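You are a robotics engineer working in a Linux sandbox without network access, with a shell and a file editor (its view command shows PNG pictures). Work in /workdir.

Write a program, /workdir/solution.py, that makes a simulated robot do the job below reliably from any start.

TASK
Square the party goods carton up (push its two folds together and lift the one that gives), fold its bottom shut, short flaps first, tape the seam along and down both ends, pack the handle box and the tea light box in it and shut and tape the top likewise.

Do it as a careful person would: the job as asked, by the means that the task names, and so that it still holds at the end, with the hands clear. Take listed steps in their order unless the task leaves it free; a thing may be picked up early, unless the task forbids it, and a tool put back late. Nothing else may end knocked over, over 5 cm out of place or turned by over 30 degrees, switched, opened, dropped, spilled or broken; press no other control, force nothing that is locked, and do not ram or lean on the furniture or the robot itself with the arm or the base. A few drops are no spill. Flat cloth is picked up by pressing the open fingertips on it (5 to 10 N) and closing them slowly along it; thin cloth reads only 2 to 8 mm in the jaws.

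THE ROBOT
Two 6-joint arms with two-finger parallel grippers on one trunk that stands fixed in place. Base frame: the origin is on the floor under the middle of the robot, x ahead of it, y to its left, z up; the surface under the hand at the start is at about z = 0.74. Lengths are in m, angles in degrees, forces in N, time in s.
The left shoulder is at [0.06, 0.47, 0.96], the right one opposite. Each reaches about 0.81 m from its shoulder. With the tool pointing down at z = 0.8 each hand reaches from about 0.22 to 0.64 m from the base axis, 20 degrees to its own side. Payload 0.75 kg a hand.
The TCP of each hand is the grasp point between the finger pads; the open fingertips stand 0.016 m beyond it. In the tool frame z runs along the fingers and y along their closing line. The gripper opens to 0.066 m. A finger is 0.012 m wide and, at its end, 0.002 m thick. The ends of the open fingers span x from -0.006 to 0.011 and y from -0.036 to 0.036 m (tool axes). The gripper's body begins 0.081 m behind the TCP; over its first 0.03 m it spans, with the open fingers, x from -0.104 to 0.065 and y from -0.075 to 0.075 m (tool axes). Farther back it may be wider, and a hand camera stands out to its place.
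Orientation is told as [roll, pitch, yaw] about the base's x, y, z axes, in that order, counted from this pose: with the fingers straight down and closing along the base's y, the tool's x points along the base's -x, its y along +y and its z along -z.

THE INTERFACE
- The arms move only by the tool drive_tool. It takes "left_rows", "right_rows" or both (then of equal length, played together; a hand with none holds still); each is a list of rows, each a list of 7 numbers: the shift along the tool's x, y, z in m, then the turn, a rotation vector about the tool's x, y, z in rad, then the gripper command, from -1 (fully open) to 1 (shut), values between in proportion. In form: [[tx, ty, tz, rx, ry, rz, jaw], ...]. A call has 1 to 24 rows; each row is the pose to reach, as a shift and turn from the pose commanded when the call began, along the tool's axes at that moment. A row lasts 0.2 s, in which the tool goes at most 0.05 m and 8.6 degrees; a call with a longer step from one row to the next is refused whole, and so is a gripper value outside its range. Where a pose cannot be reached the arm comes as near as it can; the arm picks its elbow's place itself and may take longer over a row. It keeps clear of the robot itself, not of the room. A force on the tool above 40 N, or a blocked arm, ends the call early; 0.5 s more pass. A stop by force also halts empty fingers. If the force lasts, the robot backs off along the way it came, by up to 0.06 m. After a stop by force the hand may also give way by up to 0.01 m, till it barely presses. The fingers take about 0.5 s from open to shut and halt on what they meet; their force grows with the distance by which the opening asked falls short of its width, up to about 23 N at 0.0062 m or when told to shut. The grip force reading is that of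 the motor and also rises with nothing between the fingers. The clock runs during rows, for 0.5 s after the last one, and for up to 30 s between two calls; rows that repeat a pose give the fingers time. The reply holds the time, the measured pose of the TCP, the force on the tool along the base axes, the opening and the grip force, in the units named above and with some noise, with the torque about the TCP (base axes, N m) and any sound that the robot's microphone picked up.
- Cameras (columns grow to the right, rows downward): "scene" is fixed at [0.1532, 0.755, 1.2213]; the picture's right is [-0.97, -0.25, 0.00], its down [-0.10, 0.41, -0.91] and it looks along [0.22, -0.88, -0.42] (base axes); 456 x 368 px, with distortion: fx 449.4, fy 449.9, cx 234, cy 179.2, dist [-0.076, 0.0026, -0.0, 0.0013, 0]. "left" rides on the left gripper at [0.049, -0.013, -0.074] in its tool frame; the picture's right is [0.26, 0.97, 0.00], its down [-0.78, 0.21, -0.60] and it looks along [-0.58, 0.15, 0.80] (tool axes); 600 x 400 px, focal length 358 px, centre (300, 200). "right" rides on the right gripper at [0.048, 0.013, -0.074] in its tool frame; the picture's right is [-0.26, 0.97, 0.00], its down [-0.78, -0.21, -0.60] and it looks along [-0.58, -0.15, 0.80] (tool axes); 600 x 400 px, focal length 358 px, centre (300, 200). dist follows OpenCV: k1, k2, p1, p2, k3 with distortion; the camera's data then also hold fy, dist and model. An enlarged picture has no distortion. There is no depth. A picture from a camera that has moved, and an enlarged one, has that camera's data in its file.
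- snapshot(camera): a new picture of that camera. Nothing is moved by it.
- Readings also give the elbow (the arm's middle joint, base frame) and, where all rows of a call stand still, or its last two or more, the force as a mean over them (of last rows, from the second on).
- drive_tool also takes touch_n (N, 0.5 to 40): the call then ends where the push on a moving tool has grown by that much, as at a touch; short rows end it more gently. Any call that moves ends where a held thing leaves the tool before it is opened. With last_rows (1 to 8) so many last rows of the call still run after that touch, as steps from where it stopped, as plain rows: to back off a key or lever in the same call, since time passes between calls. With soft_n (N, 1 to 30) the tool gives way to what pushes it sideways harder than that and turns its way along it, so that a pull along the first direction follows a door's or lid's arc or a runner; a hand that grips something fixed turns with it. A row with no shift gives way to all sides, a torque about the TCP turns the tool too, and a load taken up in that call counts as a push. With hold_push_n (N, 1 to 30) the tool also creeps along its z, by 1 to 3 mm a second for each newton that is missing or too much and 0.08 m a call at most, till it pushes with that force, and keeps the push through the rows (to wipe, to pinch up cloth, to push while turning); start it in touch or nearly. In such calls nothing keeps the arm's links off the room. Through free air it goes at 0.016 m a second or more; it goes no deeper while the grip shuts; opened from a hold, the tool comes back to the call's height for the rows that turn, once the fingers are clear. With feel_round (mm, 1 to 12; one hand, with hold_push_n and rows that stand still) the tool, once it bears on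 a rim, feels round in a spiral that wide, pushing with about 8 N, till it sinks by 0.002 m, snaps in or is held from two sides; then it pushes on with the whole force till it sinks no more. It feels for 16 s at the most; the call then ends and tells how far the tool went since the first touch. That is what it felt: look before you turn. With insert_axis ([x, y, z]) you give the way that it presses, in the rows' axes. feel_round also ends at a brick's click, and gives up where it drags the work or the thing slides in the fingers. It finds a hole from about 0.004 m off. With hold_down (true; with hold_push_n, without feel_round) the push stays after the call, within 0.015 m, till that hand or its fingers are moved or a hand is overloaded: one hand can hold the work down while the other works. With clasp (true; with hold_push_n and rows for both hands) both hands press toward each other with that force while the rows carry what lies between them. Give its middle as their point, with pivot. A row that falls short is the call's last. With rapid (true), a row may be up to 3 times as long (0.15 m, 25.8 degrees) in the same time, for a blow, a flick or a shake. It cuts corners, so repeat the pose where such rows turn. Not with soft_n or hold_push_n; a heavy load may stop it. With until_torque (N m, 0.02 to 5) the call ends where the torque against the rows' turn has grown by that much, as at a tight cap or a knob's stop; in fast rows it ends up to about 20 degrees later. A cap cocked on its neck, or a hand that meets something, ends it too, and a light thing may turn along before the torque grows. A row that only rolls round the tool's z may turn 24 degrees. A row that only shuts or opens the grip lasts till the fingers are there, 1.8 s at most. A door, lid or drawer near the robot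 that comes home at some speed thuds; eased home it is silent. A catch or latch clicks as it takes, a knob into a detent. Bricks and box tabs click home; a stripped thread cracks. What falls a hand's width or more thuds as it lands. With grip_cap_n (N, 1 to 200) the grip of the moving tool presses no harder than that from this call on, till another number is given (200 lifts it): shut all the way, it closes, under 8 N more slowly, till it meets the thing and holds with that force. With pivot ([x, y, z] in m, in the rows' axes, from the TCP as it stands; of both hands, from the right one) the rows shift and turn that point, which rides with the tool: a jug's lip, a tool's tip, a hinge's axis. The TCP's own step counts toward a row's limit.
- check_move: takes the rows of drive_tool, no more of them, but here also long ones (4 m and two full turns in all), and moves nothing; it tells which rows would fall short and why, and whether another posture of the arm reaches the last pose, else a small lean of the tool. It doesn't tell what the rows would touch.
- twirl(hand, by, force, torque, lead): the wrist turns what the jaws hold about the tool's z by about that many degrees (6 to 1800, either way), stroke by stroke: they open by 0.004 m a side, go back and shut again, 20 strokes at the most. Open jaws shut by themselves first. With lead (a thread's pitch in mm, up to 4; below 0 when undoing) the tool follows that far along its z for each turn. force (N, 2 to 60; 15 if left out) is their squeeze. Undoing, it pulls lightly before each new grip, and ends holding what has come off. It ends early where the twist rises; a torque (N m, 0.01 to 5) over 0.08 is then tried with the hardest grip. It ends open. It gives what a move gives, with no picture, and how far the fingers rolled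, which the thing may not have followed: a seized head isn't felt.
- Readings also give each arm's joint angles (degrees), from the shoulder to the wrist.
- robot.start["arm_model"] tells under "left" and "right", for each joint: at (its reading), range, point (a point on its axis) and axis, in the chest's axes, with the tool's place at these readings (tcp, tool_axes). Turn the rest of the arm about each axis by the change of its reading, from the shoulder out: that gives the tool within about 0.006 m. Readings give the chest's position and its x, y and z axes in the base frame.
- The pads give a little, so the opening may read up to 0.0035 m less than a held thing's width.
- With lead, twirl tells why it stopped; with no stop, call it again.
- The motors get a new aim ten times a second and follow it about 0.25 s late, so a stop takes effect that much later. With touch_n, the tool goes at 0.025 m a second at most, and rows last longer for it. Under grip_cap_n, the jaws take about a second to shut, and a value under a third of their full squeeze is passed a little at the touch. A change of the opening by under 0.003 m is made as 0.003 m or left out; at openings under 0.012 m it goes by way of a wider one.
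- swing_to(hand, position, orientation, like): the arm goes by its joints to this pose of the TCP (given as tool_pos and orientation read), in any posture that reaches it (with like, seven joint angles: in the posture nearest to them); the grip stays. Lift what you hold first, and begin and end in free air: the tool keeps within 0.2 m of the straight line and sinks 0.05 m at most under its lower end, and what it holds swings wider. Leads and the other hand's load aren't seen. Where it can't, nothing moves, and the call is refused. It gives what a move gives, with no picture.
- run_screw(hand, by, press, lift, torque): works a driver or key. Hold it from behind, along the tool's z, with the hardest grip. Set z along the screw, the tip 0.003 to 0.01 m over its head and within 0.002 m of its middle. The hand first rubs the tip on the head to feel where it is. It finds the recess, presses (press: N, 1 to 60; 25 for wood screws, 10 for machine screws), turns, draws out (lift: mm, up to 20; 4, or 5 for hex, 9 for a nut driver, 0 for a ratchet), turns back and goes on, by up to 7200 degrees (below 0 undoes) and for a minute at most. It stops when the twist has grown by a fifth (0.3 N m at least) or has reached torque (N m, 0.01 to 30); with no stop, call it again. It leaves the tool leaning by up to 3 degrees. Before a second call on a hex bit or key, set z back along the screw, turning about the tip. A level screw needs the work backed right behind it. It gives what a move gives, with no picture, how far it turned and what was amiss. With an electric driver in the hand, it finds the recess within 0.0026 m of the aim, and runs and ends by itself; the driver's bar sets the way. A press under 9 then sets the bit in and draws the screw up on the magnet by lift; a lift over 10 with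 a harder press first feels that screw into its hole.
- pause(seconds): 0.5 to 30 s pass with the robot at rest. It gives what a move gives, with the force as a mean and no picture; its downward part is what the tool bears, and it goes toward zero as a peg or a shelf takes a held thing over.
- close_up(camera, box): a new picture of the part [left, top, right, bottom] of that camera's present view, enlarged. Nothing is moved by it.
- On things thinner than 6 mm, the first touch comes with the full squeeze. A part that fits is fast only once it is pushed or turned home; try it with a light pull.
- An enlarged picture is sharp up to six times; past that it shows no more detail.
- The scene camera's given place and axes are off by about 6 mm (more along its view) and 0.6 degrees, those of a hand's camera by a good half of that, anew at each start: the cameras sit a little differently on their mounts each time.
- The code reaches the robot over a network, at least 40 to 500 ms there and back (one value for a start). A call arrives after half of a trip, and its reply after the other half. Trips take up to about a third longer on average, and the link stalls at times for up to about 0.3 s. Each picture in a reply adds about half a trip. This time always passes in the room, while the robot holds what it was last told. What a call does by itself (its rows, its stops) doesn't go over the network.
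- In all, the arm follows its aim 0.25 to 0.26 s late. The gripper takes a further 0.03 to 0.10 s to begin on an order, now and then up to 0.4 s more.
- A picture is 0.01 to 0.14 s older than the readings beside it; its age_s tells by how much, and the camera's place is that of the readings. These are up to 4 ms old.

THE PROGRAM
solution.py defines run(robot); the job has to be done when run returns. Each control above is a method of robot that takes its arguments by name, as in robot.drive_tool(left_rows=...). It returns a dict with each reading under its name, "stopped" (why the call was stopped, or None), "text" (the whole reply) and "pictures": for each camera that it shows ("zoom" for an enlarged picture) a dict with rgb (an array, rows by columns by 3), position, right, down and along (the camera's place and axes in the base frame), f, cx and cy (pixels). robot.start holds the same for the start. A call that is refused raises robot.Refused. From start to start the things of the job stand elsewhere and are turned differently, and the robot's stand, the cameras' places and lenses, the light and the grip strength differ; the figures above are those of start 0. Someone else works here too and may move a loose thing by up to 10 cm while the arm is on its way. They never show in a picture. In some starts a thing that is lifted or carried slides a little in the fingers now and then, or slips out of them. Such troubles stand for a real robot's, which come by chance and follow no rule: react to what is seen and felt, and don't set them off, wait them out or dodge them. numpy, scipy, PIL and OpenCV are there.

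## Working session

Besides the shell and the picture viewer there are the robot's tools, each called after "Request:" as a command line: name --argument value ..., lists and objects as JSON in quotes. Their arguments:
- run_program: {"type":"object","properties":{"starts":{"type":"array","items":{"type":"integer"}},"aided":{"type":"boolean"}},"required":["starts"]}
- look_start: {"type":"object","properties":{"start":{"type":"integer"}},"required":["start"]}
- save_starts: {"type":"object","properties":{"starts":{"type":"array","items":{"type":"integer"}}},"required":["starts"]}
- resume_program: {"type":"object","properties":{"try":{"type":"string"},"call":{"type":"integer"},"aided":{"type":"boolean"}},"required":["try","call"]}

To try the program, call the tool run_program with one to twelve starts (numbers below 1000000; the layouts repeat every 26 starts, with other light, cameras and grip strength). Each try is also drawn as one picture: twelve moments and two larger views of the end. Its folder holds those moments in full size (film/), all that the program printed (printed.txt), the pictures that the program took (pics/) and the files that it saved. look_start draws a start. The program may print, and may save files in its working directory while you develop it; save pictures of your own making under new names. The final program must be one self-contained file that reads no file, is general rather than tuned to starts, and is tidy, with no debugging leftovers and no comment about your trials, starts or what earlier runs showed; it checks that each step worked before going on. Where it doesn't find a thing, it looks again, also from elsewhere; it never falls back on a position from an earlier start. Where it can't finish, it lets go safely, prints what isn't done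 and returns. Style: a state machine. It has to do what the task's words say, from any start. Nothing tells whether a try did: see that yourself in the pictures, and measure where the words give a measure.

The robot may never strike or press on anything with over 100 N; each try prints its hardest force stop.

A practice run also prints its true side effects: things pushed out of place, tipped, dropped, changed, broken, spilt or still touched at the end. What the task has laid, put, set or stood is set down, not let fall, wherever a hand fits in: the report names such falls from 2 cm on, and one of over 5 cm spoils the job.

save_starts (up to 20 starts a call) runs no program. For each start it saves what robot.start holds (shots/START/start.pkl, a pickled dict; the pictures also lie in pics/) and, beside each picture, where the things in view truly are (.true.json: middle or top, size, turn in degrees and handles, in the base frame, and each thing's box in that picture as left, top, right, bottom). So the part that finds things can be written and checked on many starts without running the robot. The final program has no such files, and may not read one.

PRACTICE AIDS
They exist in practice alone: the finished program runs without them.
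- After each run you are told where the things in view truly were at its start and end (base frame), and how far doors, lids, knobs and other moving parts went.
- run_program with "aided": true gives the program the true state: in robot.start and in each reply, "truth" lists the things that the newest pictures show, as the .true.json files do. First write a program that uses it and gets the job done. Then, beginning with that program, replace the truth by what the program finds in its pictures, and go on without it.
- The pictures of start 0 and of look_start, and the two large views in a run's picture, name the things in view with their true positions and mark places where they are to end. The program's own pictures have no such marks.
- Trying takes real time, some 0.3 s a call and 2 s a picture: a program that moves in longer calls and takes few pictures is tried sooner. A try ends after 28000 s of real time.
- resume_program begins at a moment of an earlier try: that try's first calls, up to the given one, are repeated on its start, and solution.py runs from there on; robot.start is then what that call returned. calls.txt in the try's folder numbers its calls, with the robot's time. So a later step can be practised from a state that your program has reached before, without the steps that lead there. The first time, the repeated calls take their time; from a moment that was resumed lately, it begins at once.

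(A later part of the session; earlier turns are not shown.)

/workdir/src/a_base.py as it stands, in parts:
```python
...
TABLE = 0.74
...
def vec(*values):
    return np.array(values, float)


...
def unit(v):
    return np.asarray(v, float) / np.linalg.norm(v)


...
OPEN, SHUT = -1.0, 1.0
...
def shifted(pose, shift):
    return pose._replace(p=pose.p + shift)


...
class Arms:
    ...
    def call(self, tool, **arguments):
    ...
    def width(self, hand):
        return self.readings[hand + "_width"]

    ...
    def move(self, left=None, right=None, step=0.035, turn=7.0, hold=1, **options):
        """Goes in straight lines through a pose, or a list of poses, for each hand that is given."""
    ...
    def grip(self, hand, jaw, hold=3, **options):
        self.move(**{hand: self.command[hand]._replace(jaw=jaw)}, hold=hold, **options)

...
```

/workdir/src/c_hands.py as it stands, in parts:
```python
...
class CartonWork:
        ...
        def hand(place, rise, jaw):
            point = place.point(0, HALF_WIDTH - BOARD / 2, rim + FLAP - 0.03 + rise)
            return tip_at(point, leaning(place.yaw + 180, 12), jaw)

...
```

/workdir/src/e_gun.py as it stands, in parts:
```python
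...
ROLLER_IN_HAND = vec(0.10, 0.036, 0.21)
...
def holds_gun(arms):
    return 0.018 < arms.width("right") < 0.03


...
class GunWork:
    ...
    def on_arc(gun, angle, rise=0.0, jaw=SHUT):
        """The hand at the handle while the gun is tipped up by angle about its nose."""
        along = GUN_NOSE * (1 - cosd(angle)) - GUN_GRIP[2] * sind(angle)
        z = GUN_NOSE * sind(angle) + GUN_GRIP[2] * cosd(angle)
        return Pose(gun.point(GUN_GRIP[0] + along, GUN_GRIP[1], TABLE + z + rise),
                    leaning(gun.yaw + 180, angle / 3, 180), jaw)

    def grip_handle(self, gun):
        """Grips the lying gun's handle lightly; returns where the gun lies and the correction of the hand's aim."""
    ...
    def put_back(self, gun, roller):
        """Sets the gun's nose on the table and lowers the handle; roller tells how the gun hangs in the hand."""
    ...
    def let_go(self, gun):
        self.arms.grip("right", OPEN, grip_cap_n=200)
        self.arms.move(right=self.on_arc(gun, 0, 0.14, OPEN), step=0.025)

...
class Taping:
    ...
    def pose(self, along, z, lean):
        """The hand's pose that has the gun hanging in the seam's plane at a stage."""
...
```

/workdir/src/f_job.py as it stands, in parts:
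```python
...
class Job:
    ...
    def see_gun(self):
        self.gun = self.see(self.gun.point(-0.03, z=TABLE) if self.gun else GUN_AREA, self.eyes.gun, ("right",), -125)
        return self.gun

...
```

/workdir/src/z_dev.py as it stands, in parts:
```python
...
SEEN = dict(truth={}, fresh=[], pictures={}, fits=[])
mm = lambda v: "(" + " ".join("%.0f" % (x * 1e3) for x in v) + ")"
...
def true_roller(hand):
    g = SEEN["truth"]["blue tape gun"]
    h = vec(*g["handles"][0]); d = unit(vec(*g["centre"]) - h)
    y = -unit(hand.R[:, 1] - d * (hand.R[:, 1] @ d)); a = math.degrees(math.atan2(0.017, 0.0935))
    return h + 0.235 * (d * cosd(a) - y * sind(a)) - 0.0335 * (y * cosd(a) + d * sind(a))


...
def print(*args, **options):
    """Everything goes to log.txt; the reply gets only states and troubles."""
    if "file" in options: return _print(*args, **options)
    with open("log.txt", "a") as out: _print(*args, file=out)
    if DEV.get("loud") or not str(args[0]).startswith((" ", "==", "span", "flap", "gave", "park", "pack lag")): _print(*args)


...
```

```bash
cd /workdir; sed -n 1,32p src/f_job.py; cat src/c_hands.py
```

```text
# ---------------------------------------------------------------------------- the job

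WORK = {"bottom": Place(0.395, -0.045, 90), "top": Place(0.365, -0.045, 90)}
TAPING = {"bottom": Place(0.365, -0.125, 167), "top": Place(0.39, -0.11, 167)}
TURNED_OVER = Place(0.365, -0.125, 177)
GUN_AREA, BLANK_AREA, BOX_AREA = vec(0.47, -0.61, TABLE), vec(0.40, -0.22, TABLE), vec(0.45, 0.14, TABLE)
LOOKS = ((0, 0.56, vec(0, 0, 0)), (25, 0.6, vec(-0.02, 0.05, 0)), (-25, 0.52, vec(0.04, -0.05, 0)))
OPENINGS = (0.020, 0.0165, 0.0235)
STEPS = ("square the carton up", "fold the bottom shut", "tape the bottom", "pack the handle box",
         "pack the tea light box", "fold the top shut", "tape the top", "put the tape gun back")
MOST_VISITS, MOST_TROUBLES, MOST_PASSES = 14, 12, 4


class Job:
    """The state machine. Each state returns the name of the next one, or None at the end."""

    def __init__(self, robot):
        self.arms = Arms(robot)
        self.eyes = Eyes(self.arms)
        self.work = CartonWork(self.arms)
        self.box_work = BoxWork(self.arms, self.eyes)
        self.gun_work = GunWork(self.arms, self.eyes)
        self.taping = None
        self.end = "bottom"
        self.carton = self.gun = self.gun_home = self.blank_goal = None
        self.boxes, self.parked = {}, set()
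        self.done, self.visits, self.bends = set(), Counter(), Counter()
        self.rips = {end: Counter() for end in RIM}
        self.state = self.failed = "survey"



# ---------------------------------------------------------------------------- handling the carton

BLANK_MIDDLE = sum(FOLDS.values()) / 2
ROLLING_AXIS = TABLE + 0.235
CLASP = 17
OVERBEND = 135
TWIST = 40

# A way to roll: the left hand's wall, the heights of the walls' middle before and after, the clasp's
# offset from it (ahead, up), the angle, and the hands' twist and droop at the outset.
Way = namedtuple("Way", "wall heights offset angle twist droop")
STAND_UP = Way(0, (TABLE + HALF_WIDTH, RIM_INVERTED - WALL / 2), (-0.03, 0.015), 90, 45, 0)
TURN_OVER = Way(-90, (RIM_INVERTED - WALL / 2, RIM_UPRIGHT - WALL / 2), (0, -0.024), -180, 195, 4)
CARRY_LEVEL = {end: Way(-90, (rim - WALL / 2,) * 2, (0, 0), 0, 15, 0) for end, rim in RIM.items()}

# A pair of flaps: the left hand's wall, its hinge's distance from the middle and height over the rim, how
# far toward the robot the hands pinch and tilt, their outward lean at the outset and the end, and the bend.
Flaps = namedtuple("Flaps", "wall hinge lift nearer tilt leans bend")
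SHORT_FLAPS = Flaps(0, HALF_LENGTH - BOARD / 2, 0, -0.01, 15, (0, 24), 72)
LONG_FLAPS = Flaps(-90, HALF_WIDTH - BOARD / 2, BOARD, 0.03, 25, (6, 33), 60)


def flap_point(carton, outward, hinge, rim, angle, radius, sideways=0.0):
    """A point just off a flap's outer face; outward is its wall's bearing in the carton's frame."""
    wall = Place(carton.x, carton.y, carton.yaw + outward)
    return wall.point(hinge - radius * sind(angle) + 0.003 * cosd(angle), sideways,
                      rim + radius * cosd(angle) + 0.003 * sind(angle))


def leant_in(point, azimuth, tilt, roll):
    """The open left hand with its tips at point, tilted further than asked where its reach needs that."""
    poses = [tip_at(point, leaning(azimuth, tilt + more, roll), OPEN) for more in range(20)]
    return next((pose for pose in poses if stretch("left", pose) < 0.593), poses[-1])


class CartonWork:
    """The moves that the two hands make on the carton."""

    def __init__(self, arms):
        self.arms = arms

    def drag(self, start, goal, grips):
        """Slides the flat blank under the fingertips; grips says how far along it each hand presses."""
        steps = math.ceil(max(start.distance(goal) / 0.02, abs(goal.yaw - start.yaw) / 4, 1))
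        places = [start.toward(goal, share) for share in np.linspace(0, 1, steps + 1)]
        paths = {hand: self.pressing_path(hand, places, along) for hand, along in grips.items()}
        if not all(paths.values()):
            return False
        self.arms.swing(**{hand: shifted(path[0], 0.12 * UP) for hand, path in paths.items()})
        self.arms.move(**{hand: shifted(path[0], 0.015 * UP) for hand, path in paths.items()})
        pressed = {hand: [pushing(hand, pose, -(10 if pose.R[2, 2] < -cosd(16) else 20) * UP) for pose in path]
                   for hand, path in paths.items()}
        self.arms.move(**{hand: path[0] for hand, path in pressed.items()}, step=0.012)
        self.arms.move(**pressed, step=0.025, hold=2)
        self.arms.move(**{hand: shifted(path[-1], 0.02 * UP) for hand, path in paths.items()}, step=0.015)
        self.arms.move(**{hand: shifted(path[-1], 0.12 * UP) for hand, path in paths.items()})
        return True

    @staticmethod
    def pressing_path(hand, places, along):
        """The most upright hand that reaches a spot of the blank at all of its places, if any does."""
        across = float(np.clip(min(place.x for place in places) - 0.35, -0.05, 0.04))
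        points = [place.point(along, across, TABLE + 0.011) for place in places]
        lean = azimuth_of(SHOULDER[hand] - np.mean(points, axis=0))
        for tilt in (5, 15, 23, 30):
            path = [tip_at(point, leaning(lean, tilt), SHUT) for point in points]
            if within_reach(hand, shifted(path[0], 0.12 * UP), *path, shifted(path[-1], 0.12 * UP)):
                return path
        return None

    def raise_fold(self, blank, opening):
        """Pushes the two folds together and lifts the right one, till the carton lies open on its side.

        That fold gives only when its upper layer is pushed. So the right hand, leaning outward,
        stands on its outer finger, and the opening sets the height of the inner one.
        """
        arms = self.arms
        along = heading(blank.yaw)
        jaws = {"left": SHUT, "right": jaw_for(opening)}
        axes = {hand: leaning(blank.yaw + 90 - 90 * SIDE[hand], 29, -90 * SIDE[hand]) for hand in HANDS}
        inner = {"left": TIP, "right": TIP + vec(0, opening / 2, 0)}
        standing = {"left": TABLE, "right": TABLE + opening * sind(29)}

        def finger(hand, point, inward=0.0, down=0.0):
            force = -inward * SIDE[hand] * along - down * UP
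            return pushing(hand, Pose(point - axes[hand] @ inner[hand], axes[hand], jaws[hand]), force)

        def beside(hand, rise, down=0.0):
            return finger(hand, blank.point(FOLDS[hand] + SIDE[hand] * 0.018, 0, standing[hand] + rise), 0, down)

        def where(hand):
            pose = arms.pose(hand)
            return pose.p + pose.R @ inner[hand]

        arms.swing(**{hand: beside(hand, 0.13) for hand in HANDS})
        arms.both(lambda hand: beside(hand, 0.02))
        for rise in np.arange(0.002, -0.012, -0.003):
            hovering = [hand for hand in HANDS if rise > 0 or arms.force(hand)[2] < 9]
            if hovering:
                arms.move(**{hand: beside(hand, rise, 8) for hand in hovering}, step=0.006)
        floor, stop = where("left")[2], where("right")
        arms.move(right=finger("right", stop, 0, 12))

        def anchor():
            return blank.point(blank.local(where("left"))[0], 0, floor)

        down, track = 6.5, [anchor()]
        while len(track) < 3 or (len(track) < 10 and np.linalg.norm(track[-1] - track[-3]) > 0.003):
            arms.move(left=finger("left", anchor(), 15, down), step=0.008)
            down = float(np.clip(down + 800 * (where("left")[2] - floor - 0.002), 3, 10))
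            track.append(anchor())
        self.check_clasp((FOLDS["left"] - FOLDS["right"]) / 2)
        jaws["right"] = jaw_for(opening + 0.004)
        corner = where("left")
        arms.move(left=finger("left", corner, 15, 9), right=finger("right", stop, 20, 10), step=0.006, hold=2)
        arms.move(right=finger("right", where("right") + 0.025 * UP, 21), step=0.005, hold=2)
        corner, length = where("left"), np.linalg.norm(where("left") - where("right"))

        def lifting(angle, force, down=0.0):
            point = corner - (length - 0.17 + 0.17 * cosd(angle)) * along + (0.006 + 0.17 * sind(angle)) * UP
            inward, _, up = force * unit(corner - point) @ rot_z(blank.yaw)
            return finger("right", point, inward, down - up)

        arms.move(left=finger("left", corner, 11, 8), right=[lifting(20, 18), lifting(30, 14), lifting(38, 11)],
                  step=0.01)
        print("gave", length - np.linalg.norm(where("left") - where("right")))
        gave = np.linalg.norm(where("left") - where("right")) < length - 0.008
        if gave:
            arms.move(left=finger("left", corner, 9, 8), right=lifting(50, 7), step=0.01)
            axes["left"] = leaning(blank.yaw, 45, -90)
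            arms.move(left=finger("left", corner, 5, 6), step=0.01)
            arms.move(right=[lifting(angle, 5) for angle in range(55, 106, 5)], step=0.015)
            arms.move(left=finger("left", corner, 1, 2), right=lifting(105, 0, 5), step=0.01)
        else:
            arms.move(right=[lifting(25, 10), lifting(10, 10), lifting(2, 8)], step=0.01)
        arms.move(left=[finger("left", corner + out * along + up * UP)
                        for out, up in ((0.006, 0.005), (0.028, 0.03), (0.14, 0.25))], step=0.02)
        if gave:
            arms.move(right=[lifting(angle, 0) for angle in range(111, OVERBEND + 1, 4)], step=0.012, hold=2)
            arms.move(right=[lifting(angle, 0) for angle in range(OVERBEND, 110, -4)], step=0.012)
        arms.move(right=[finger("right", where("right") - distance * axes["right"][:, 2])
                         for distance in (0.01, 0.05, 0.15)], step=0.012)

    def roll(self, start, goal, way):
        """Clasps two opposite walls and turns the carton about the line between the hands.

        The hands stay nearly square to the walls, since a fingertip that leans slides off. The open left
        hand meets its wall first and gives the turn; the shut right hand bears on one point opposite.
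        """
        arms = self.arms
        half = HALF_WIDTH if way.wall % 180 else HALF_LENGTH
        start_z, goal_z = way.heights
        jaws = {"left": OPEN, "right": SHUT}

        def palm(hand, place, z, angle, outside):
            frame = rot_z(place.yaw + way.wall - 90)
            offset = vec(way.offset[0], SIDE[hand] * (half + outside), way.offset[1])
            axes = rot_x(SIDE[hand] * way.droop) @ rot_y(way.twist + angle) @ leaning(SIDE[hand] * 90, 90)
            return tip_at(place.point(z=z) + frame @ rot_y(angle) @ offset, frame @ axes, jaws[hand])

        def clasp(hand, place, z, angle):
            force = -SIDE[hand] * CLASP * heading(place.yaw + way.wall)
            return pushing(hand, palm(hand, place, z, angle, 0), force)

        def height(angle):
            return (rot_y(angle) @ vec(way.offset[0], 0, way.offset[1]))[2]

        def tips():
            return np.mean([arms.tip(hand)[2] for hand in HANDS])

        arms.swing(**{hand: palm(hand, start, start_z + 0.2, 0, 0.08) for hand in HANDS})
        arms.both(lambda hand: palm(hand, start, start_z + 0.004, 0, 0.05))
        arms.both(lambda hand: palm(hand, start, start_z + 0.004, 0, 0.01 - 0.02 * SIDE[hand]), step=0.012)
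        arms.both(lambda hand: clasp(hand, start, start_z + 0.004, 0), step=0.01, hold=2)
        self.check_clasp(half)
        sag = tips() - start_z - height(0)
        arms.both(lambda hand: [clasp(hand, start.toward(goal, share), start_z + 0.025, 0)
                                for share in np.linspace(0, 1, 6)], step=0.02, turn=5.1, hold=0)
        arms.both(lambda hand: [clasp(hand, goal, ROLLING_AXIS - height(angle), angle)
                                for angle in np.linspace(0, way.angle, abs(way.angle) // 10 + 1) if way.angle]
                  + [clasp(hand, goal, goal_z + 0.02, way.angle)], step=0.02, turn=5.1)
        self.check_clasp(half)
        drop = tips() - (goal_z + height(way.angle) + sag) + 0.004
        arms.both(lambda hand: shifted(arms.command[hand], -drop * UP), step=0.008)
        arms.both(lambda hand: palm(hand, goal, goal_z + 0.005, way.angle, 0.03), step=0.01)
        arms.both(lambda hand: palm(hand, goal, goal_z + 0.2, way.angle, 0.09))

    def check_clasp(self, half):
        span = np.linalg.norm(self.arms.tip("left") - self.arms.tip("right"))
        print("span", round(span - 2 * half, 4))
        if not -0.028 < span - 2 * half < 0.045:
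            raise Trouble("the carton is not between the hands")

    def steer(self, start, goal, rim):
        """Slides and turns the carton, holding it by the long flap that stands nearer to the right hand."""
        arms = self.arms

        def hand(place, rise, jaw):
            point = place.point(0, HALF_WIDTH - BOARD / 2, rim + FLAP - 0.03 + rise)
            return tip_at(point, leaning(place.yaw + 180, 12), jaw)

        arms.swing(right=hand(start, 0.07, OPEN))
        trim = arms.settle(right=hand(start, 0.07, OPEN))["right"]
        arms.move(right=shifted(hand(start, 0, OPEN), trim), step=0.015)
        arms.grip("right", SHUT, hold=4, grip_cap_n=200)
        self.check_pinch("right")
        steps = math.ceil(max(abs(goal.yaw - start.yaw) / 5, 1))
        arms.move(right=[shifted(hand(start.toward(goal, share), 0.004, SHUT), trim)
                         for share in np.linspace(0, 1, steps + 1)], step=0.015)
        arms.settle(axes=(1, 1, 0), tolerance=0.003, right=hand(goal, 0, SHUT))
        arms.grip("right", OPEN)
        arms.move(right=shifted(arms.command["right"], 0.08 * UP), step=0.025)

    def break_creases(self, flaps, carton, goal, rim, fresh):
        """Pinches two opposite flaps, which draws the limp carton square, takes it to goal and bends the flaps in.

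        A fresh crease resists and then gives at once, so each flap stays caged between its hand's fingers.
        A flap that has given before leans in and is not pinched, only pushed.
        """
        arms = self.arms

        def cage(hand, place, angle, rise=0.0, jaw=None):
            wall = Place(place.x, place.y, place.yaw + flaps.wall + 90 - 90 * SIDE[hand])
            lean = np.interp(angle, (0, flaps.bend), flaps.leans)
            opening = 0.027 * sind(angle + lean) + 0.004 if angle else 0
            point = wall.point(flaps.hinge - 0.058 * sind(angle) - opening / 2 * cosd(lean), flaps.nearer * SIDE[hand],
                               rim + flaps.lift + 0.058 * cosd(angle) + opening / 2 * sind(lean) + rise)
            axes = rot_z(wall.yaw) @ rot_y(lean + 150 * rise) @ leaning(90 * SIDE[hand], flaps.tilt)
            return tip_at(point, axes, jaw_for(opening) if jaw is None else jaw)

        over = {hand: cage(hand, carton, 0, 0.06, OPEN) for hand in HANDS}
        arms.swing(**over)
        trims = arms.settle(**over)
        arms.both(lambda hand: shifted(cage(hand, carton, 0, 0, OPEN), trims[hand]), step=0.02)
        arms.both(lambda hand: shifted(cage(hand, carton, 0), trims[hand]), hold=4, grip_cap_n=200)
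        for hand in HANDS * fresh:
            self.check_pinch(hand)
        arms.both(lambda hand: [shifted(cage(hand, carton.toward(goal, share), 0, 0.002), trims[hand])
                                for share in np.linspace(0, 1, 5)], step=0.012, turn=4)
        for angle in np.linspace(0, flaps.bend, 10)[1:]:
            arms.both(lambda hand: shifted(cage(hand, goal, angle), trims[hand]), step=0.005, hold=0)
        held_back = max(np.linalg.norm((arms.pose(hand).p - arms.command[hand].p)[:2]) for hand in HANDS)
        print("flap held back", round(held_back, 3))
        arms.both(lambda hand: shifted(cage(hand, goal, 40, 0.06), trims[hand]), step=0.02)
        return held_back < 0.028

    def check_pinch(self, hand):
        print("flap", self.arms.width(hand))
        if not 0.0005 < self.arms.width(hand) < 0.008:
            raise Trouble("the flap is not between the fingers")

    def crease_short_flaps(self, carton, rim):
        """Presses both short flaps in against their walls, so that they stay below the rim when let go.

        The hands are twisted, which lets their bodies sink in between the long flaps. Where the
        carton is out of square, the flaps' corners catch on the rim, and a sway frees them.
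        """
        arms = self.arms

        def finger(hand, angle, radius, tilt, sway=0.0):
            outward = 90 - 90 * SIDE[hand]
            point = flap_point(carton, outward, 0.12, rim, angle, radius, sway)
            return tip_at(point, leaning(carton.yaw + outward, tilt, 180 + TWIST * SIDE[hand]), SHUT)

        def pressing(hand, tilt):
            while stretch(hand, finger(hand, 152 - tilt, 0.05, tilt)) > 0.59:
                tilt += 2
            return pushing(hand, finger(hand, 152 - tilt, 0.05, tilt), 9 * SIDE[hand] * heading(carton.yaw) - 3 * UP)

        arms.swing(**{hand: shifted(finger(hand, 5, 0.06, 25), 0.09 * UP) for hand in HANDS})
        arms.both(lambda hand: finger(hand, 5, 0.065, 25))
        arms.both(lambda hand: [finger(hand, 58, 0.055, 25), finger(hand, 80, 0.048, 22)], step=0.015, hold=0)
        for sway in (0, -0.008, -0.016, 0.008, 0.016, -0.012, -0.024, 0):
            arms.both(lambda hand: pushing(hand, finger(hand, 108, 0.045, 18, sway), -8 * UP), step=0.008, hold=2)
            if max(arms.tip(hand)[2] for hand in HANDS) < rim - 0.006:
                break
        else:
            raise Trouble("the short flaps do not pass the rim")
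        arms.both(lambda hand: [finger(hand, 125, 0.045, 10), finger(hand, 140, 0.045, 8)], step=0.015, hold=0)
        for lean in (0, 13, -13, 0):
            arms.both(lambda hand: pressing(hand, lean * SIDE[hand] if lean else 5), step=0.012, turn=4, hold=3)
        arms.both(lambda hand: [finger(hand, angle, 0.045, 6) for angle in (135, 110, 85)]
                  + [shifted(finger(hand, 85, 0.04, 5), 0.04 * UP), shifted(finger(hand, 85, 0.03, 25), 0.12 * UP)],
                  step=0.02)

    def shut_long_flaps(self, carton, rim):
        """Folds both long flaps down and leaves the left hand astride the seam, holding them."""
        arms = self.arms

        def fingers(hand, angle, radius=0.058, tilt=45, rise=0.0):
            outward, sideways = -90 * SIDE[hand], 0.03 * (hand == "right")
            point = flap_point(carton, outward, 0.085, rim + BOARD, angle, radius, sideways) + rise * UP
            return tip_at(point, leaning(carton.yaw + outward, tilt), OPEN)

        arms.swing(**{hand: fingers(hand, -10, 0.07, 55, 0.05) for hand in HANDS})
        arms.both(lambda hand: fingers(hand, -5, 0.066, 55))
        arms.both(lambda hand: [fingers(hand, 30, 0.064, 50), fingers(hand, 50, 0.062)]
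                  + [fingers(hand, angle) for angle in (62, 74, 85)] + [pushing(hand, fingers(hand, 90), -14 * UP)],
                  step=0.012)
        arms.move(left=[fingers("left", angle) for angle in (75, 55, 35)] + [fingers("left", 20, tilt=52, rise=0.04)],
                  step=0.02)
        self.hold_seam(carton, rim + BOARD)
        arms.move(right=[fingers("right", 90, rise=0.02), fingers("right", 30, 0.08, rise=0.02),
                         fingers("right", -45, 0.09, rise=0.06)], step=0.02)

    def hold_seam(self, carton, top):
        """Brings the left hand down astride the near end of the seam, taking the left flap along."""
        arms = self.arms

        def astride(across, height):
            return leant_in(carton.point(0.078, across, top + height), carton.yaw - 22, 30, 0)

        arms.swing(left=astride(-0.05, 0.10))
        arms.move(left=astride(-0.04, 0.06))
        trim = arms.settle(axes=(1, 1, 0), left=astride(-0.04, 0.06))["left"]
        arms.move(left=[shifted(astride(*stage), trim) for stage in ((-0.02, 0.04), (-0.008, 0.025), (0, 0.008))],
                  step=0.012)
        arms.move(left=pushing("left", shifted(astride(0, 0), trim), -17 * UP), step=0.01)

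    def lift_left(self):
        """Takes the left hand off the carton's top and to the side."""
        lifted = drawn_in("left", shifted(self.arms.pose("left", OPEN), 0.025 * UP))
        self.arms.move(left=[lifted, shifted(lifted, vec(0.02, 0.2, 0.04))], step=0.025)

    def watch_from_left(self, carton, top):
        """Turns the left hand's camera on the carton's top from the side, clear of the gun's way."""
        sight, camera = unit(vec(-0.34, 0.12, 0.93)), vec(0.049, -0.013, -0.074)
        axes = leaning(86, 60, 180)
        self.arms.swing(left=Pose(carton.point(-0.015, 0, top) - axes @ (0.37 * sight + camera), axes, OPEN))

    def steady(self, carton, top):
        """Presses on the left flap from the side, clear of the seam, so that the carton does not slide."""
        arms = self.arms

        def fingers(across, height):
            return leant_in(carton.point(0, across, top + height), carton.yaw - 90, 30, 180)

        arms.swing(left=fingers(-0.2, 0.06))
        arms.move(left=fingers(-0.056, 0.015), step=0.025)
        trim = arms.settle(axes=(1, 1, 0), left=fingers(-0.056, 0.015))["left"]
        arms.move(left=pushing("left", shifted(fingers(-0.066, 0), trim), -18 * UP), step=0.01)
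```

```bash
cd /workdir; cat src/z_dev.py; cat src/zz_exp.py; cat build.py; cat /tmp/tl.py
```

```text
# ---------------------------------------------------------------------------- DEV ONLY
import pickle, os, traceback
np.set_printoptions(precision=4, suppress=True, linewidth=170)
SEEN = dict(truth={}, fresh=[], pictures={}, fits=[])
mm = lambda v: "(" + " ".join("%.0f" % (x * 1e3) for x in v) + ")"
show = lambda p: "(%.0f %.0f %.1f)" % (p[0] * 1e3, p[1] * 1e3, p[2])


def off(p, t, period=360):
    return "" if t is None else "err(%.0f %.0f %.1f)" % ((p[0] - t[0]) * 1e3, (p[1] - t[1]) * 1e3, wrap(p[2] - t[2], period))


def true_middle():
    t = SEEN["truth"]
    if "carton" not in SEEN["fresh"] or "carton back wall" not in SEEN["fresh"]:
        return Place(*t["carton inside top"]["centre"][:2], t["carton inside top"]["yaw"]) if "carton inside top" in SEEN["fresh"] else None
    c = (vec(*t["carton"]["centre"]) + vec(*t["carton back wall"]["centre"])) / 2
    return Place(c[0], c[1], t["carton"]["yaw"])


def true_roller(hand):
    g = SEEN["truth"]["blue tape gun"]
    h = vec(*g["handles"][0]); d = unit(vec(*g["centre"]) - h)
    y = -unit(hand.R[:, 1] - d * (hand.R[:, 1] @ d)); a = math.degrees(math.atan2(0.017, 0.0935))
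    return h + 0.235 * (d * cosd(a) - y * sind(a)) - 0.0335 * (y * cosd(a) + d * sind(a))


def describe(kind, result, args, arms):
    t = {k: v for k, v in SEEN["truth"].items() if k in SEEN["fresh"]}
    flaps = " ".join("".join(w[0] for w in k.split()[1:]) + "=%.0f" % v["now"] for k, v in sorted(t.items()) if "now" in v and "carton" in k and abs(v["now"]) > 1.5 and ("wall" not in k or "left" in k))
    thing = lambda n, add=0: (*t[n]["centre"][:2], t[n]["yaw"] + add) if n in t else None
    if kind.startswith("gun"):
        g = t.get("blue tape gun")
        return show(result) + off(result, g and (*Place(*g["handles"][0][:2], g["yaw"]).point(0.13, 0.0265)[:2], g["yaw"]))
    if kind == "boxes": return " ".join(n[0] + show(p) + off(p, thing(n), 180) for n, p in result.items())
    if kind == "box_below": return args[0][0] + show(result) + off(result, thing(args[0]), 180)
    if kind == "lying": return show(result[0]) + off(result[0], thing("carton", 180)) + " open %.0f " % result[1] + flaps
    if kind == "standing": return show(result.place) + off(result.place, true_middle(), 180) + " skew %.0f short %s long %s | " % (result.skew, result.short_flaps.round(), result.long_flaps.round()) + flaps
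    if kind == "short_flaps": return show(result[0]) + off(result[0], true_middle(), 180) + " %s | " % result[1] + flaps
    if kind == "roller":
        c, r = args[0], result; tc = true_middle(); hand = arms.pose("right")
        text = show(c) + off(c, tc, 180) + " at " + mm(c.local(r)) + " hand " + mm((r - hand.p) @ hand.R)
        if tc and "blue tape gun" in t: text += " err " + mm(c.local(r) - tc._replace(yaw=c.yaw + wrap(tc.yaw - c.yaw, 180)).local(true_roller(hand)))
        return text
    if kind in ("roller_on_top", "roller_ahead"):
        tc = true_middle()
        return mm(result) + (" true " + mm(tc._replace(yaw=args[0].yaw + wrap(tc.yaw - args[0].yaw, 180)).local(true_roller(arms.pose("right")))[:2]) if tc and "blue tape gun" in t else "")
    return str(result)


def logged(kind):
    plain_method = getattr(Eyes, kind)
    def method(self, *args, **options):
        SEEN.update(fresh=[], pictures={}, fits=[]); mounts = copy.deepcopy(self.mounts); text = "UNSEEN"
        try:
            result = plain_method(self, *args, **options)
            try: text = describe(kind, result, args, self.arms)
            except Exception as e: text = repr(e)
            return result
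        finally:
            print("   [%d] %s %s sup %s" % (self.arms.count, kind, text, " ".join(SEEN["fits"])))
            pickle.dump(dict(kind=kind, call=self.arms.count, pictures=SEEN["pictures"], truth=SEEN["truth"], fresh=SEEN["fresh"], mounts=mounts, astride=self.astride,
                             hands={h: tuple(self.arms.pose(h, self.arms.width(h))) for h in HANDS}, args=[plain(a) for a in args], options=options),
                        open("look_%03d_%s.pkl" % (self.arms.count, kind), "wb"))
    setattr(Eyes, kind, method)
for kind in [k for k in vars(Eyes) if not k.startswith("_") and k not in ("look", "hand_view", "locate", "shut", "fit_lying", "fit_standing")]: logged(kind)
_fit = fit
def fit(model, views, start, slack, **options):
    found = _fit(model, views, start, slack, **options)
    if slack[0] > 1e-5: SEEN["fits"].append("%.2f" % found.support)
    return found


_call = Arms.call
Arms.count = 0
def _counted(self, tool, **arguments):
    self.count += 1
    reply = _call(self, tool, **arguments)
    if tool == "snapshot":
        SEEN["pictures"][arguments["camera"]] = reply["pictures"][arguments["camera"]]
        for thing in reply.get("truth") or []:
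            name = thing["name"].replace("party goods ", "")
            SEEN["truth"][name] = thing; SEEN["fresh"].append(name)
    return reply
Arms.call = _counted
def spy(arms, camera=None):
    if not (camera or DEV.get("spy")): return ""
    t = {x["name"].replace("party goods ", ""): x for x in arms.call("snapshot", camera=camera or DEV["spy"]).get("truth") or []}
    if "carton" not in t or "carton back wall" not in t: return str([(k, v["now"]) for k, v in t.items() if "wall" in k])
    c = (vec(*t["carton"]["centre"]) + vec(*t["carton back wall"]["centre"])) / 2
    return "C %s %s %s lw %s" % (np.round(c * 1e3).astype(int), t["carton"]["yaw"], t["carton"].get("tilt"), [t.get("carton " + k, {}).get("now") for k in ("left wall", "left bottom flap", "right bottom flap", "left top flap")])
_drive = Arms.drive
def _traced(self, rows, options):
    try:
        _drive(self, rows, options)
    finally:
        where = [f for f in traceback.extract_stack() if f.filename.endswith("solution.py") and f.name not in ("run", "drive", "move", "_traced", "both", "swing", "settle", "grip", "go", "_go", "press")][-1]
        f = lambda v, k=1: "(" + " ".join("%.0f" % (x * k) for x in v) + ")"
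        heard = " ".join(line[6:] for line in self.readings["text"].splitlines() if line.startswith("heard"))
        with open("trace.txt", "a") as out:
            print("[%d] %s:%d" % (self.count, where.name, where.lineno), *["%s %s d%s F%s w%.0f" % (h[0], f(self.tip(h), 1e3), f(self.tip(h) - rows[h][-1].p - rows[h][-1].R @ TIP, 1e3), f(self.readings[h + "_wrist_force"]), self.width(h) * 1e3) for h in rows], self.readings["stopped"] or "", heard, spy(self), file=out)
Arms.drive = _traced
_plain_go = Taping.go
def _go(self, along, z, lean):
    torque = _plain_go(self, along, z, lean); arms = self.arms; hand = arms.pose("right"); carton = self.carton
    heard = " ".join(line[6:] for line in arms.readings["text"].splitlines() if line.startswith("heard")); true = ""
    if DEV.get("roller"):
        SEEN["fresh"] = []; arms.call("snapshot", camera="right"); arms.call("snapshot", camera=DEV["roller"])
        if true_middle(): SEEN["middle"] = true_middle()._replace(yaw=carton.yaw + wrap(true_middle().yaw - carton.yaw, 180))
        carton = SEEN.get("middle", carton)
        g = SEEN["truth"]["blue tape gun"]; d = carton.local(vec(*g["handles"][0])) - carton.local(true_roller(hand))
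        true = "true" + "*" * ("middle" in SEEN) + mm(carton.local(true_roller(hand) - TOP[self.end] * UP)) + " lean %.0f" % math.degrees(math.atan2(d[0], d[2])) + " C" + show(carton) + " F" + mm(arms.force("right") @ rot_z(carton.yaw) / 1e3)
    print("[%d]" % arms.count, mm((along, z, lean / 1e3)), "side %.0f" % (self.trim[1] * 1e3), "read", mm(self.read()), "est", mm(self.where()), true, "T%.2f" % torque, "w%.1f" % (arms.width("right") * 1e3), heard, file=open("tape.txt", "a"))
    return torque
Taping.go = _go


def plain(v):
    if isinstance(v, (Place, Pose, Grasp)): return ("@", type(v).__name__, tuple(v))
    if isinstance(v, Taping): return ("#", data(v))
    if type(v) is dict: return {k: plain(x) for k, x in v.items()}
    if type(v) is tuple: return tuple(plain(x) for x in v)
    return v


def unplain(v, job=None):
    if isinstance(v, tuple) and v and isinstance(v[0], str) and v[0] == "@": return globals()[v[1]](*v[2])
    if isinstance(v, tuple) and v and isinstance(v[0], str) and v[0] == "#":
        t = Taping(job.arms, job.eyes, None, None, None); vars(t).update(unplain(v[1])); return t
    if type(v) is dict: return {k: unplain(x, job) for k, x in v.items()}
    if type(v) is tuple: return tuple(unplain(x, job) for x in v)
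    return v


def data(o):
    return {k: plain(v) for k, v in vars(o).items() if k not in ("robot", "readings", "arms", "eyes", "work", "box_work", "gun_work")}


_init = Trouble.__init__
def _where(self, *args):
    _init(self, *args)
    if not isinstance(self, Unseen): print("   !!", args, [(f.name, f.lineno) for f in traceback.extract_stack() if f.filename.endswith("solution.py") and not f.name.startswith("_") and f.name not in ("run", "step", "move", "both")])
Trouble.__init__ = _where
_print = print
def print(*args, **options):
    """Everything goes to log.txt; the reply gets only states and troubles."""
    if "file" in options: return _print(*args, **options)
    with open("log.txt", "a") as out: _print(*args, file=out)
    if DEV.get("loud") or not str(args[0]).startswith((" ", "==", "span", "flap", "gave", "park", "pack lag")): _print(*args)


def run(robot):
    job = Job(robot)
    parts = dict(job=job, arms=job.arms, eyes=job.eyes, gun=job.gun_work, box=job.box_work)
    if DEV.get("resume"):
        import glob
        saved = pickle.load(open(glob.glob("/workdir/runs/%s*/at_%03d_*.pkl" % DEV["resume"])[0], "rb"))
        for k, o in parts.items(): vars(o).update(unplain(saved.get(k, {}), job))
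        vars(job).pop("creasings", None); job.state = DEV.get("state", saved["state"]); vars(job).pop("to_pack", None); job.done |= set(DEV.get("done", ()))
        if job.taping: job.rips[job.taping.end] = job.taping.rips
        for k in ("short", "long"):
            for e in RIM:
                if job.bends[e, k]: job.bends[e, dict(short=SHORT_FLAPS, long=LONG_FLAPS)[k].wall] = 4
        job.arms.call("pause", seconds=0.5)
    if DEV.get("exp"):
        return experiment(job)
    count = troubles = 0
    while job.state and count < DEV.get("states", 150):
        count += 1
        print("== [%d] %s %s t=%.0f" % (job.arms.count, job.end, job.state, job.arms.readings["time_s"]))
        pickle.dump(dict(state=job.state, **{k: data(o) for k, o in parts.items()}), open("at_%03d_%s.pkl" % (job.arms.count, job.state), "wb"))
        if job.state == DEV.get("until") and count > 1: break
        if job.state == "recover":
            for h in HANDS: print("  ", h, job.arms.pose(h).p, job.arms.readings[h + "_joint angles"], job.arms.readings[h + "_wrist_force"], job.arms.width(h))
            troubles += 1
            if troubles > DEV.get("troubles", 2): break
        job.step()
    print("END", job.end, job.state, [step for step in STEPS if step not in job.done])


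def experiment(job):
    arms, work = job.arms, job.gun_work
    home = job.see_gun()
    def state(tag):
        SEEN["fresh"] = []; arms.call("snapshot", camera="right"); hand = arms.pose("right")
        g = SEEN["truth"]["blue tape gun"]; h = vec(*g["handles"][0]); dw = true_roller(hand) - h; d = dw @ hand.R
        r = (true_roller(hand) - hand.p) @ hand.R
        print(" ", tag, "skew %.0f elev %.0f h %.0f cmd %.0f handle %.0f lean %.0f roller z %.0f %s w%.1f F%.0f" % (math.degrees(math.atan2(d[0], d[2])), math.degrees(math.asin(-unit(dw)[2])), (hand.p[2] - TABLE) * 1e3,
              (arms.command["right"].p[2] - TABLE) * 1e3, (h[2] - TABLE) * 1e3, math.degrees(math.acos(-hand.R[2, 2])), (true_roller(hand)[2] - TABLE) * 1e3, mm(r), arms.width("right") * 1e3, arms.readings["right_gripper_force"]))
    for k in range(2):
        gun, trim = work.grip_handle(job.see_gun())
        state("gripped")
        for angle in (20, 40, 50, 60):
            arms.move(right=[shifted(work.on_arc(gun, a, 0.006), trim) for a in range(angle - 15 + 10 * (angle > 40), angle + 1, 5)], step=0.015, hold=0); state("up %d" % angle)
        R = arms.command["right"].R
        for angle in (55, 50, 45)[:3 * k]:
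            arms.move(right=shifted(work.on_arc(gun, angle, 0.006), trim)._replace(R=R), step=0.015, hold=0); state("down %d" % angle)
        arms.grip("right", SHUT, grip_cap_n=200); state("hard")
        arms.move(right=shifted(work.on_arc(gun, 60, 0.07), vec(-0.03, 0, 0)), step=0.02, turn=4); state("lifted")
        work.put_back(home, ROLLER_IN_HAND)
"""python3 build.py [final] [k=v ...]"""
import sys,glob
args=sys.argv[1:]
parts=sorted(glob.glob('/workdir/src/[a-y]_*.py'))
s=''.join(open(p).read() for p in parts)
if 'final' not in args:
    dev={a.split('=')[0]:eval(a.split('=',1)[1]) for a in args}
    s+='\n\nDEV = %r\n'%dev+open('/workdir/src/z_dev.py').read()
    if dev.get('exp'): s+=open('/workdir/src/zz_exp.py').read()
open('/workdir/solution.py','w').write(s)
import sys,re,glob
d=glob.glob('/workdir/runs/'+sys.argv[1]+'*')[0]
a,b=(int(x) for x in sys.argv[2:4]) if len(sys.argv)>2 else (0,99999)
rows=[]
looks={}
band=''
for l in open(d+'/log.txt'):
    if l.strip().startswith('band'): band=l.split()[1]
    m=re.match(r'\s+\[(\d+)\] (roller\w*) (.*?) sup(.*)',l)
    if m:
        if m[2]=='roller': rows.append((int(m[1]),'  LINE '+m[3][m[3].find(' at'):]+m[4]))
        else: looks[int(m[1])]=' | '+m[2][7]+m[3].replace(' true ',' t')+(' b'+band if m[2][7]=='a' else '')
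    m=re.match(r'== \[(\d+)\] (.*)',l)
    if m: rows.append((int(m[1])+.5,'== '+m[2]))
for l in open(d+'/tape.txt'):
    n=int(l[1:l.index(']')]); t=re.sub(r'est \((-?\d+) (-?\d+)\) ',r'y\2',l.strip()).replace('side ','s').replace('read ','r').replace('  ',' ')
    rows.append((n,t+looks.pop(n+1,'')))
rows+=[(n,'  '+t) for n,t in looks.items()]
for n,t in sorted(rows):
    if a<=n<=b: print(t)
```

```bash
cd /workdir; ls runs | tail -14; for d in runs/121_*; do echo $d; grep skew $d/log.txt | cut -c1-130; done | head -60; for d in runs/122_*; do echo $d; grep skew $d/log.txt | cut -c1-130; done | head -60
```

```text
118_start21
118_start22
118_start3
118_start7
119_start7
120_start7
121_start13
121_start17
121_start2
121_start21
121_start22
121_start7
122_start2
122_start7
runs/121_start13
cap 9 60 skew 0 roller (18 42 224) w21.7
cap 9 45 skew 20 roller (90 42 206) w21.7
cap 7 45 skew 21 roller (93 39 205) w22.4
runs/121_start17
cap 9 60 skew 4 roller (27 42 224) w21.7
cap 9 45 skew 32 roller (125 37 181) w21.7
cap 7 45 skew 33 roller (128 39 181) w21.7
runs/121_start2
cap 9 60 skew 32 roller (126 33 183) w21.6
cap 9 45 skew 29 roller (116 33 195) w21.6
cap 7 45 skew 32 roller (128 36 185) w21.6
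runs/121_start21
cap 9 60 skew -3 roller (6 28 228) w21.8
cap 9 45 skew 36 roller (141 24 176) w21.9
cap 7 45 skew 36 roller (143 22 177) w22.8
runs/121_start22
cap 9 60 skew 3 roller (29 30 226) w21.8
cap 9 45 skew 3 roller (28 31 226) w21.8
cap 7 45 skew 35 roller (138 25 177) w22.7
runs/121_start7
cap 9 60 skew -5 roller (-5 25 230) w21.8
cap 9 45 skew 31 roller (124 26 187) w21.8
cap 7 45 skew 32 roller (125 22 183) w22.9
runs/122_start2
  gripped skew 90 elev 0 h 26 cmd 26 handle 29 lean 1 roller z 28 (215 36 -1) w22.1 F10
  up 20 skew 65 elev 19 h 96 cmd 116 handle 106 lean 6 roller z 28 (201 35 88) w22.1 F10
  up 40 skew 39 elev 39 h 160 cmd 182 handle 174 lean 12 roller z 26 (148 33 167) w22.1 F10
  up 50 skew 33 elev 42 h 195 cmd 207 handle 209 lean 16 roller z 52 (129 33 184) w21.8 F10
  up 60 skew 32 elev 38 h 219 cmd 227 handle 234 lean 19 roller z 87 (127 33 184) w21.8 F10
  hard skew 32 elev 38 h 219 cmd 227 handle 234 lean 19 roller z 88 (128 33 183) w21.6 F32
  lifted skew 32 elev 39 h 266 cmd 288 handle 280 lean 19 roller z 131 (128 33 184) w21.6 F32
  gripped skew 90 elev 0 h 23 cmd 23 handle 29 lean 1 roller z 28 (220 38 -4) w21.8 F10
  up 20 skew 64 elev 20 h 95 cmd 112 handle 107 lean 6 roller z 26 (206 33 89) w22.1 F10
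  up 40 skew 39 elev 39 h 158 cmd 178 handle 174 lean 12 roller z 24 (151 32 168) w22.1 F10
  up 50 skew 35 elev 39 h 187 cmd 203 handle 203 lean 15 roller z 53 (140 33 176) w22.1 F10
  up 60 skew 35 elev 36 h 216 cmd 223 handle 232 lean 19 roller z 94 (139 34 177) w22.1 F10
  down 55 skew 35 elev 36 h 195 cmd 214 handle 210 lean 18 roller z 69 (141 30 178) w22.1 F10
  down 50 skew 35 elev 36 h 184 cmd 203 handle 200 lean 18 roller z 59 (140 31 177) w22.1 F10
  down 45 skew 36 elev 36 h 173 cmd 191 handle 188 lean 19 roller z 48 (141 31 177) w22.1 F10
  hard skew 35 elev 36 h 172 cmd 191 handle 188 lean 19 roller z 49 (140 30 177) w21.6 F33
  lifted skew 35 elev 36 h 265 cmd 288 handle 281 lean 18 roller z 140 (140 34 176) w21.6 F32
runs/122_start7
  gripped skew 90 elev 0 h 25 cmd 28 handle 29 lean 1 roller z 28 (218 25 -2) w22.2 F8
  up 20 skew 61 elev 24 h 107 cmd 117 handle 117 lean 5 roller z 22 (197 25 102) w22.9 F9
  up 40 skew 35 elev 43 h 169 cmd 183 handle 183 lean 12 roller z 20 (136 23 180) w22.9 F8
  up 50 skew 32 elev 43 h 197 cmd 208 handle 209 lean 15 roller z 46 (126 28 189) w22.0 F8
  up 60 skew 31 elev 40 h 218 cmd 228 handle 230 lean 19 roller z 77 (124 29 190) w22.0 F8
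  hard skew 31 elev 40 h 218 cmd 228 handle 230 lean 19 roller z 78 (125 28 189) w22.0 F20
  lifted skew 32 elev 40 h 269 cmd 288 handle 281 lean 18 roller z 127 (127 27 188) w22.0 F20
  gripped skew 90 elev 0 h 24 cmd 25 handle 29 lean 1 roller z 28 (213 28 -3) w22.0 F8
  up 20 skew 61 elev 24 h 105 cmd 115 handle 118 lean 5 roller z 22 (194 24 100) w22.9 F9
  up 40 skew 33 elev 45 h 167 cmd 180 handle 186 lean 11 roller z 18 (129 23 178) w23.1 F10
  up 50 skew 33 elev 42 h 193 cmd 206 handle 211 lean 15 roller z 53 (130 22 179) w22.9 F9
  up 60 skew 33 elev 38 h 215 cmd 225 handle 232 lean 19 roller z 85 (129 23 180) w22.9 F9
  down 55 skew 33 elev 39 h 203 cmd 216 handle 221 lean 18 roller z 71 (128 25 179) w22.9 F9
  down 50 skew 33 elev 39 h 195 cmd 206 handle 212 lean 18 roller z 62 (129 22 181) w22.9 F9
  down 45 skew 33 elev 39 h 182 cmd 194 handle 199 lean 18 roller z 51 (129 25 179) w22.9 F10
  hard skew 34 elev 38 h 182 cmd 194 handle 199 lean 18 roller z 52 (131 24 179) w22.7 F20
  lifted skew 33 elev 40 h 272 cmd 288 handle 290 lean 18 roller z 139 (128 23 180) w22.7 F19
```

```bash
cd /workdir; cat > src/zz_exp.py <<'EOF'


def experiment(job):
    global LIGHT_GRIP
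    arms, work = job.arms, job.gun_work
    home = job.see_gun()
    def state(tag):
        SEEN["fresh"] = []; arms.call("snapshot", camera="right"); hand = arms.pose("right")
        g = SEEN["truth"]["blue tape gun"]; h = vec(*g["handles"][0]); dw = true_roller(hand) - h; d = dw @ hand.R
        r = (true_roller(hand) - hand.p) @ hand.R
        print(" ", tag, "skew %.0f elev %.0f h %.0f cmd %.0f handle %.0f lean %.0f roller z %.0f %s hdl %s w%.1f F%.0f" % (math.degrees(math.atan2(d[0], d[2])), math.degrees(math.asin(-unit(dw)[2])), (hand.p[2] - TABLE) * 1e3,
              (arms.command["right"].p[2] - TABLE) * 1e3, (h[2] - TABLE) * 1e3, math.degrees(math.acos(-hand.R[2, 2])), (true_roller(hand)[2] - TABLE) * 1e3, mm(r), mm((h - hand.p) @ hand.R), arms.width("right") * 1e3, arms.readings["right_gripper_force"]))
    for cap, top in ((5, 50), (4, 50), (3, 50), (9, 50)):
        LIGHT_GRIP = cap
        gun, trim = work.grip_handle(job.see_gun())
        arms.move(right=[shifted(work.on_arc(gun, a, 0.006), trim) for a in range(5, top + 1, 5)], step=0.015, hold=0); state("cap %d up %d" % (cap, top))
        arms.grip("right", SHUT, grip_cap_n=200)
        arms.move(right=shifted(work.on_arc(gun, 60, 0.07), vec(-0.03, 0, 0)), step=0.02, turn=4); state("   lifted")
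        LIGHT_GRIP = 9
        if holds_gun(arms): work.put_back(home, ROLLER_IN_HAND)
        else: work.let_go(gun)
EOF
python3 build.py exp=1
```

```text
(no output)
```

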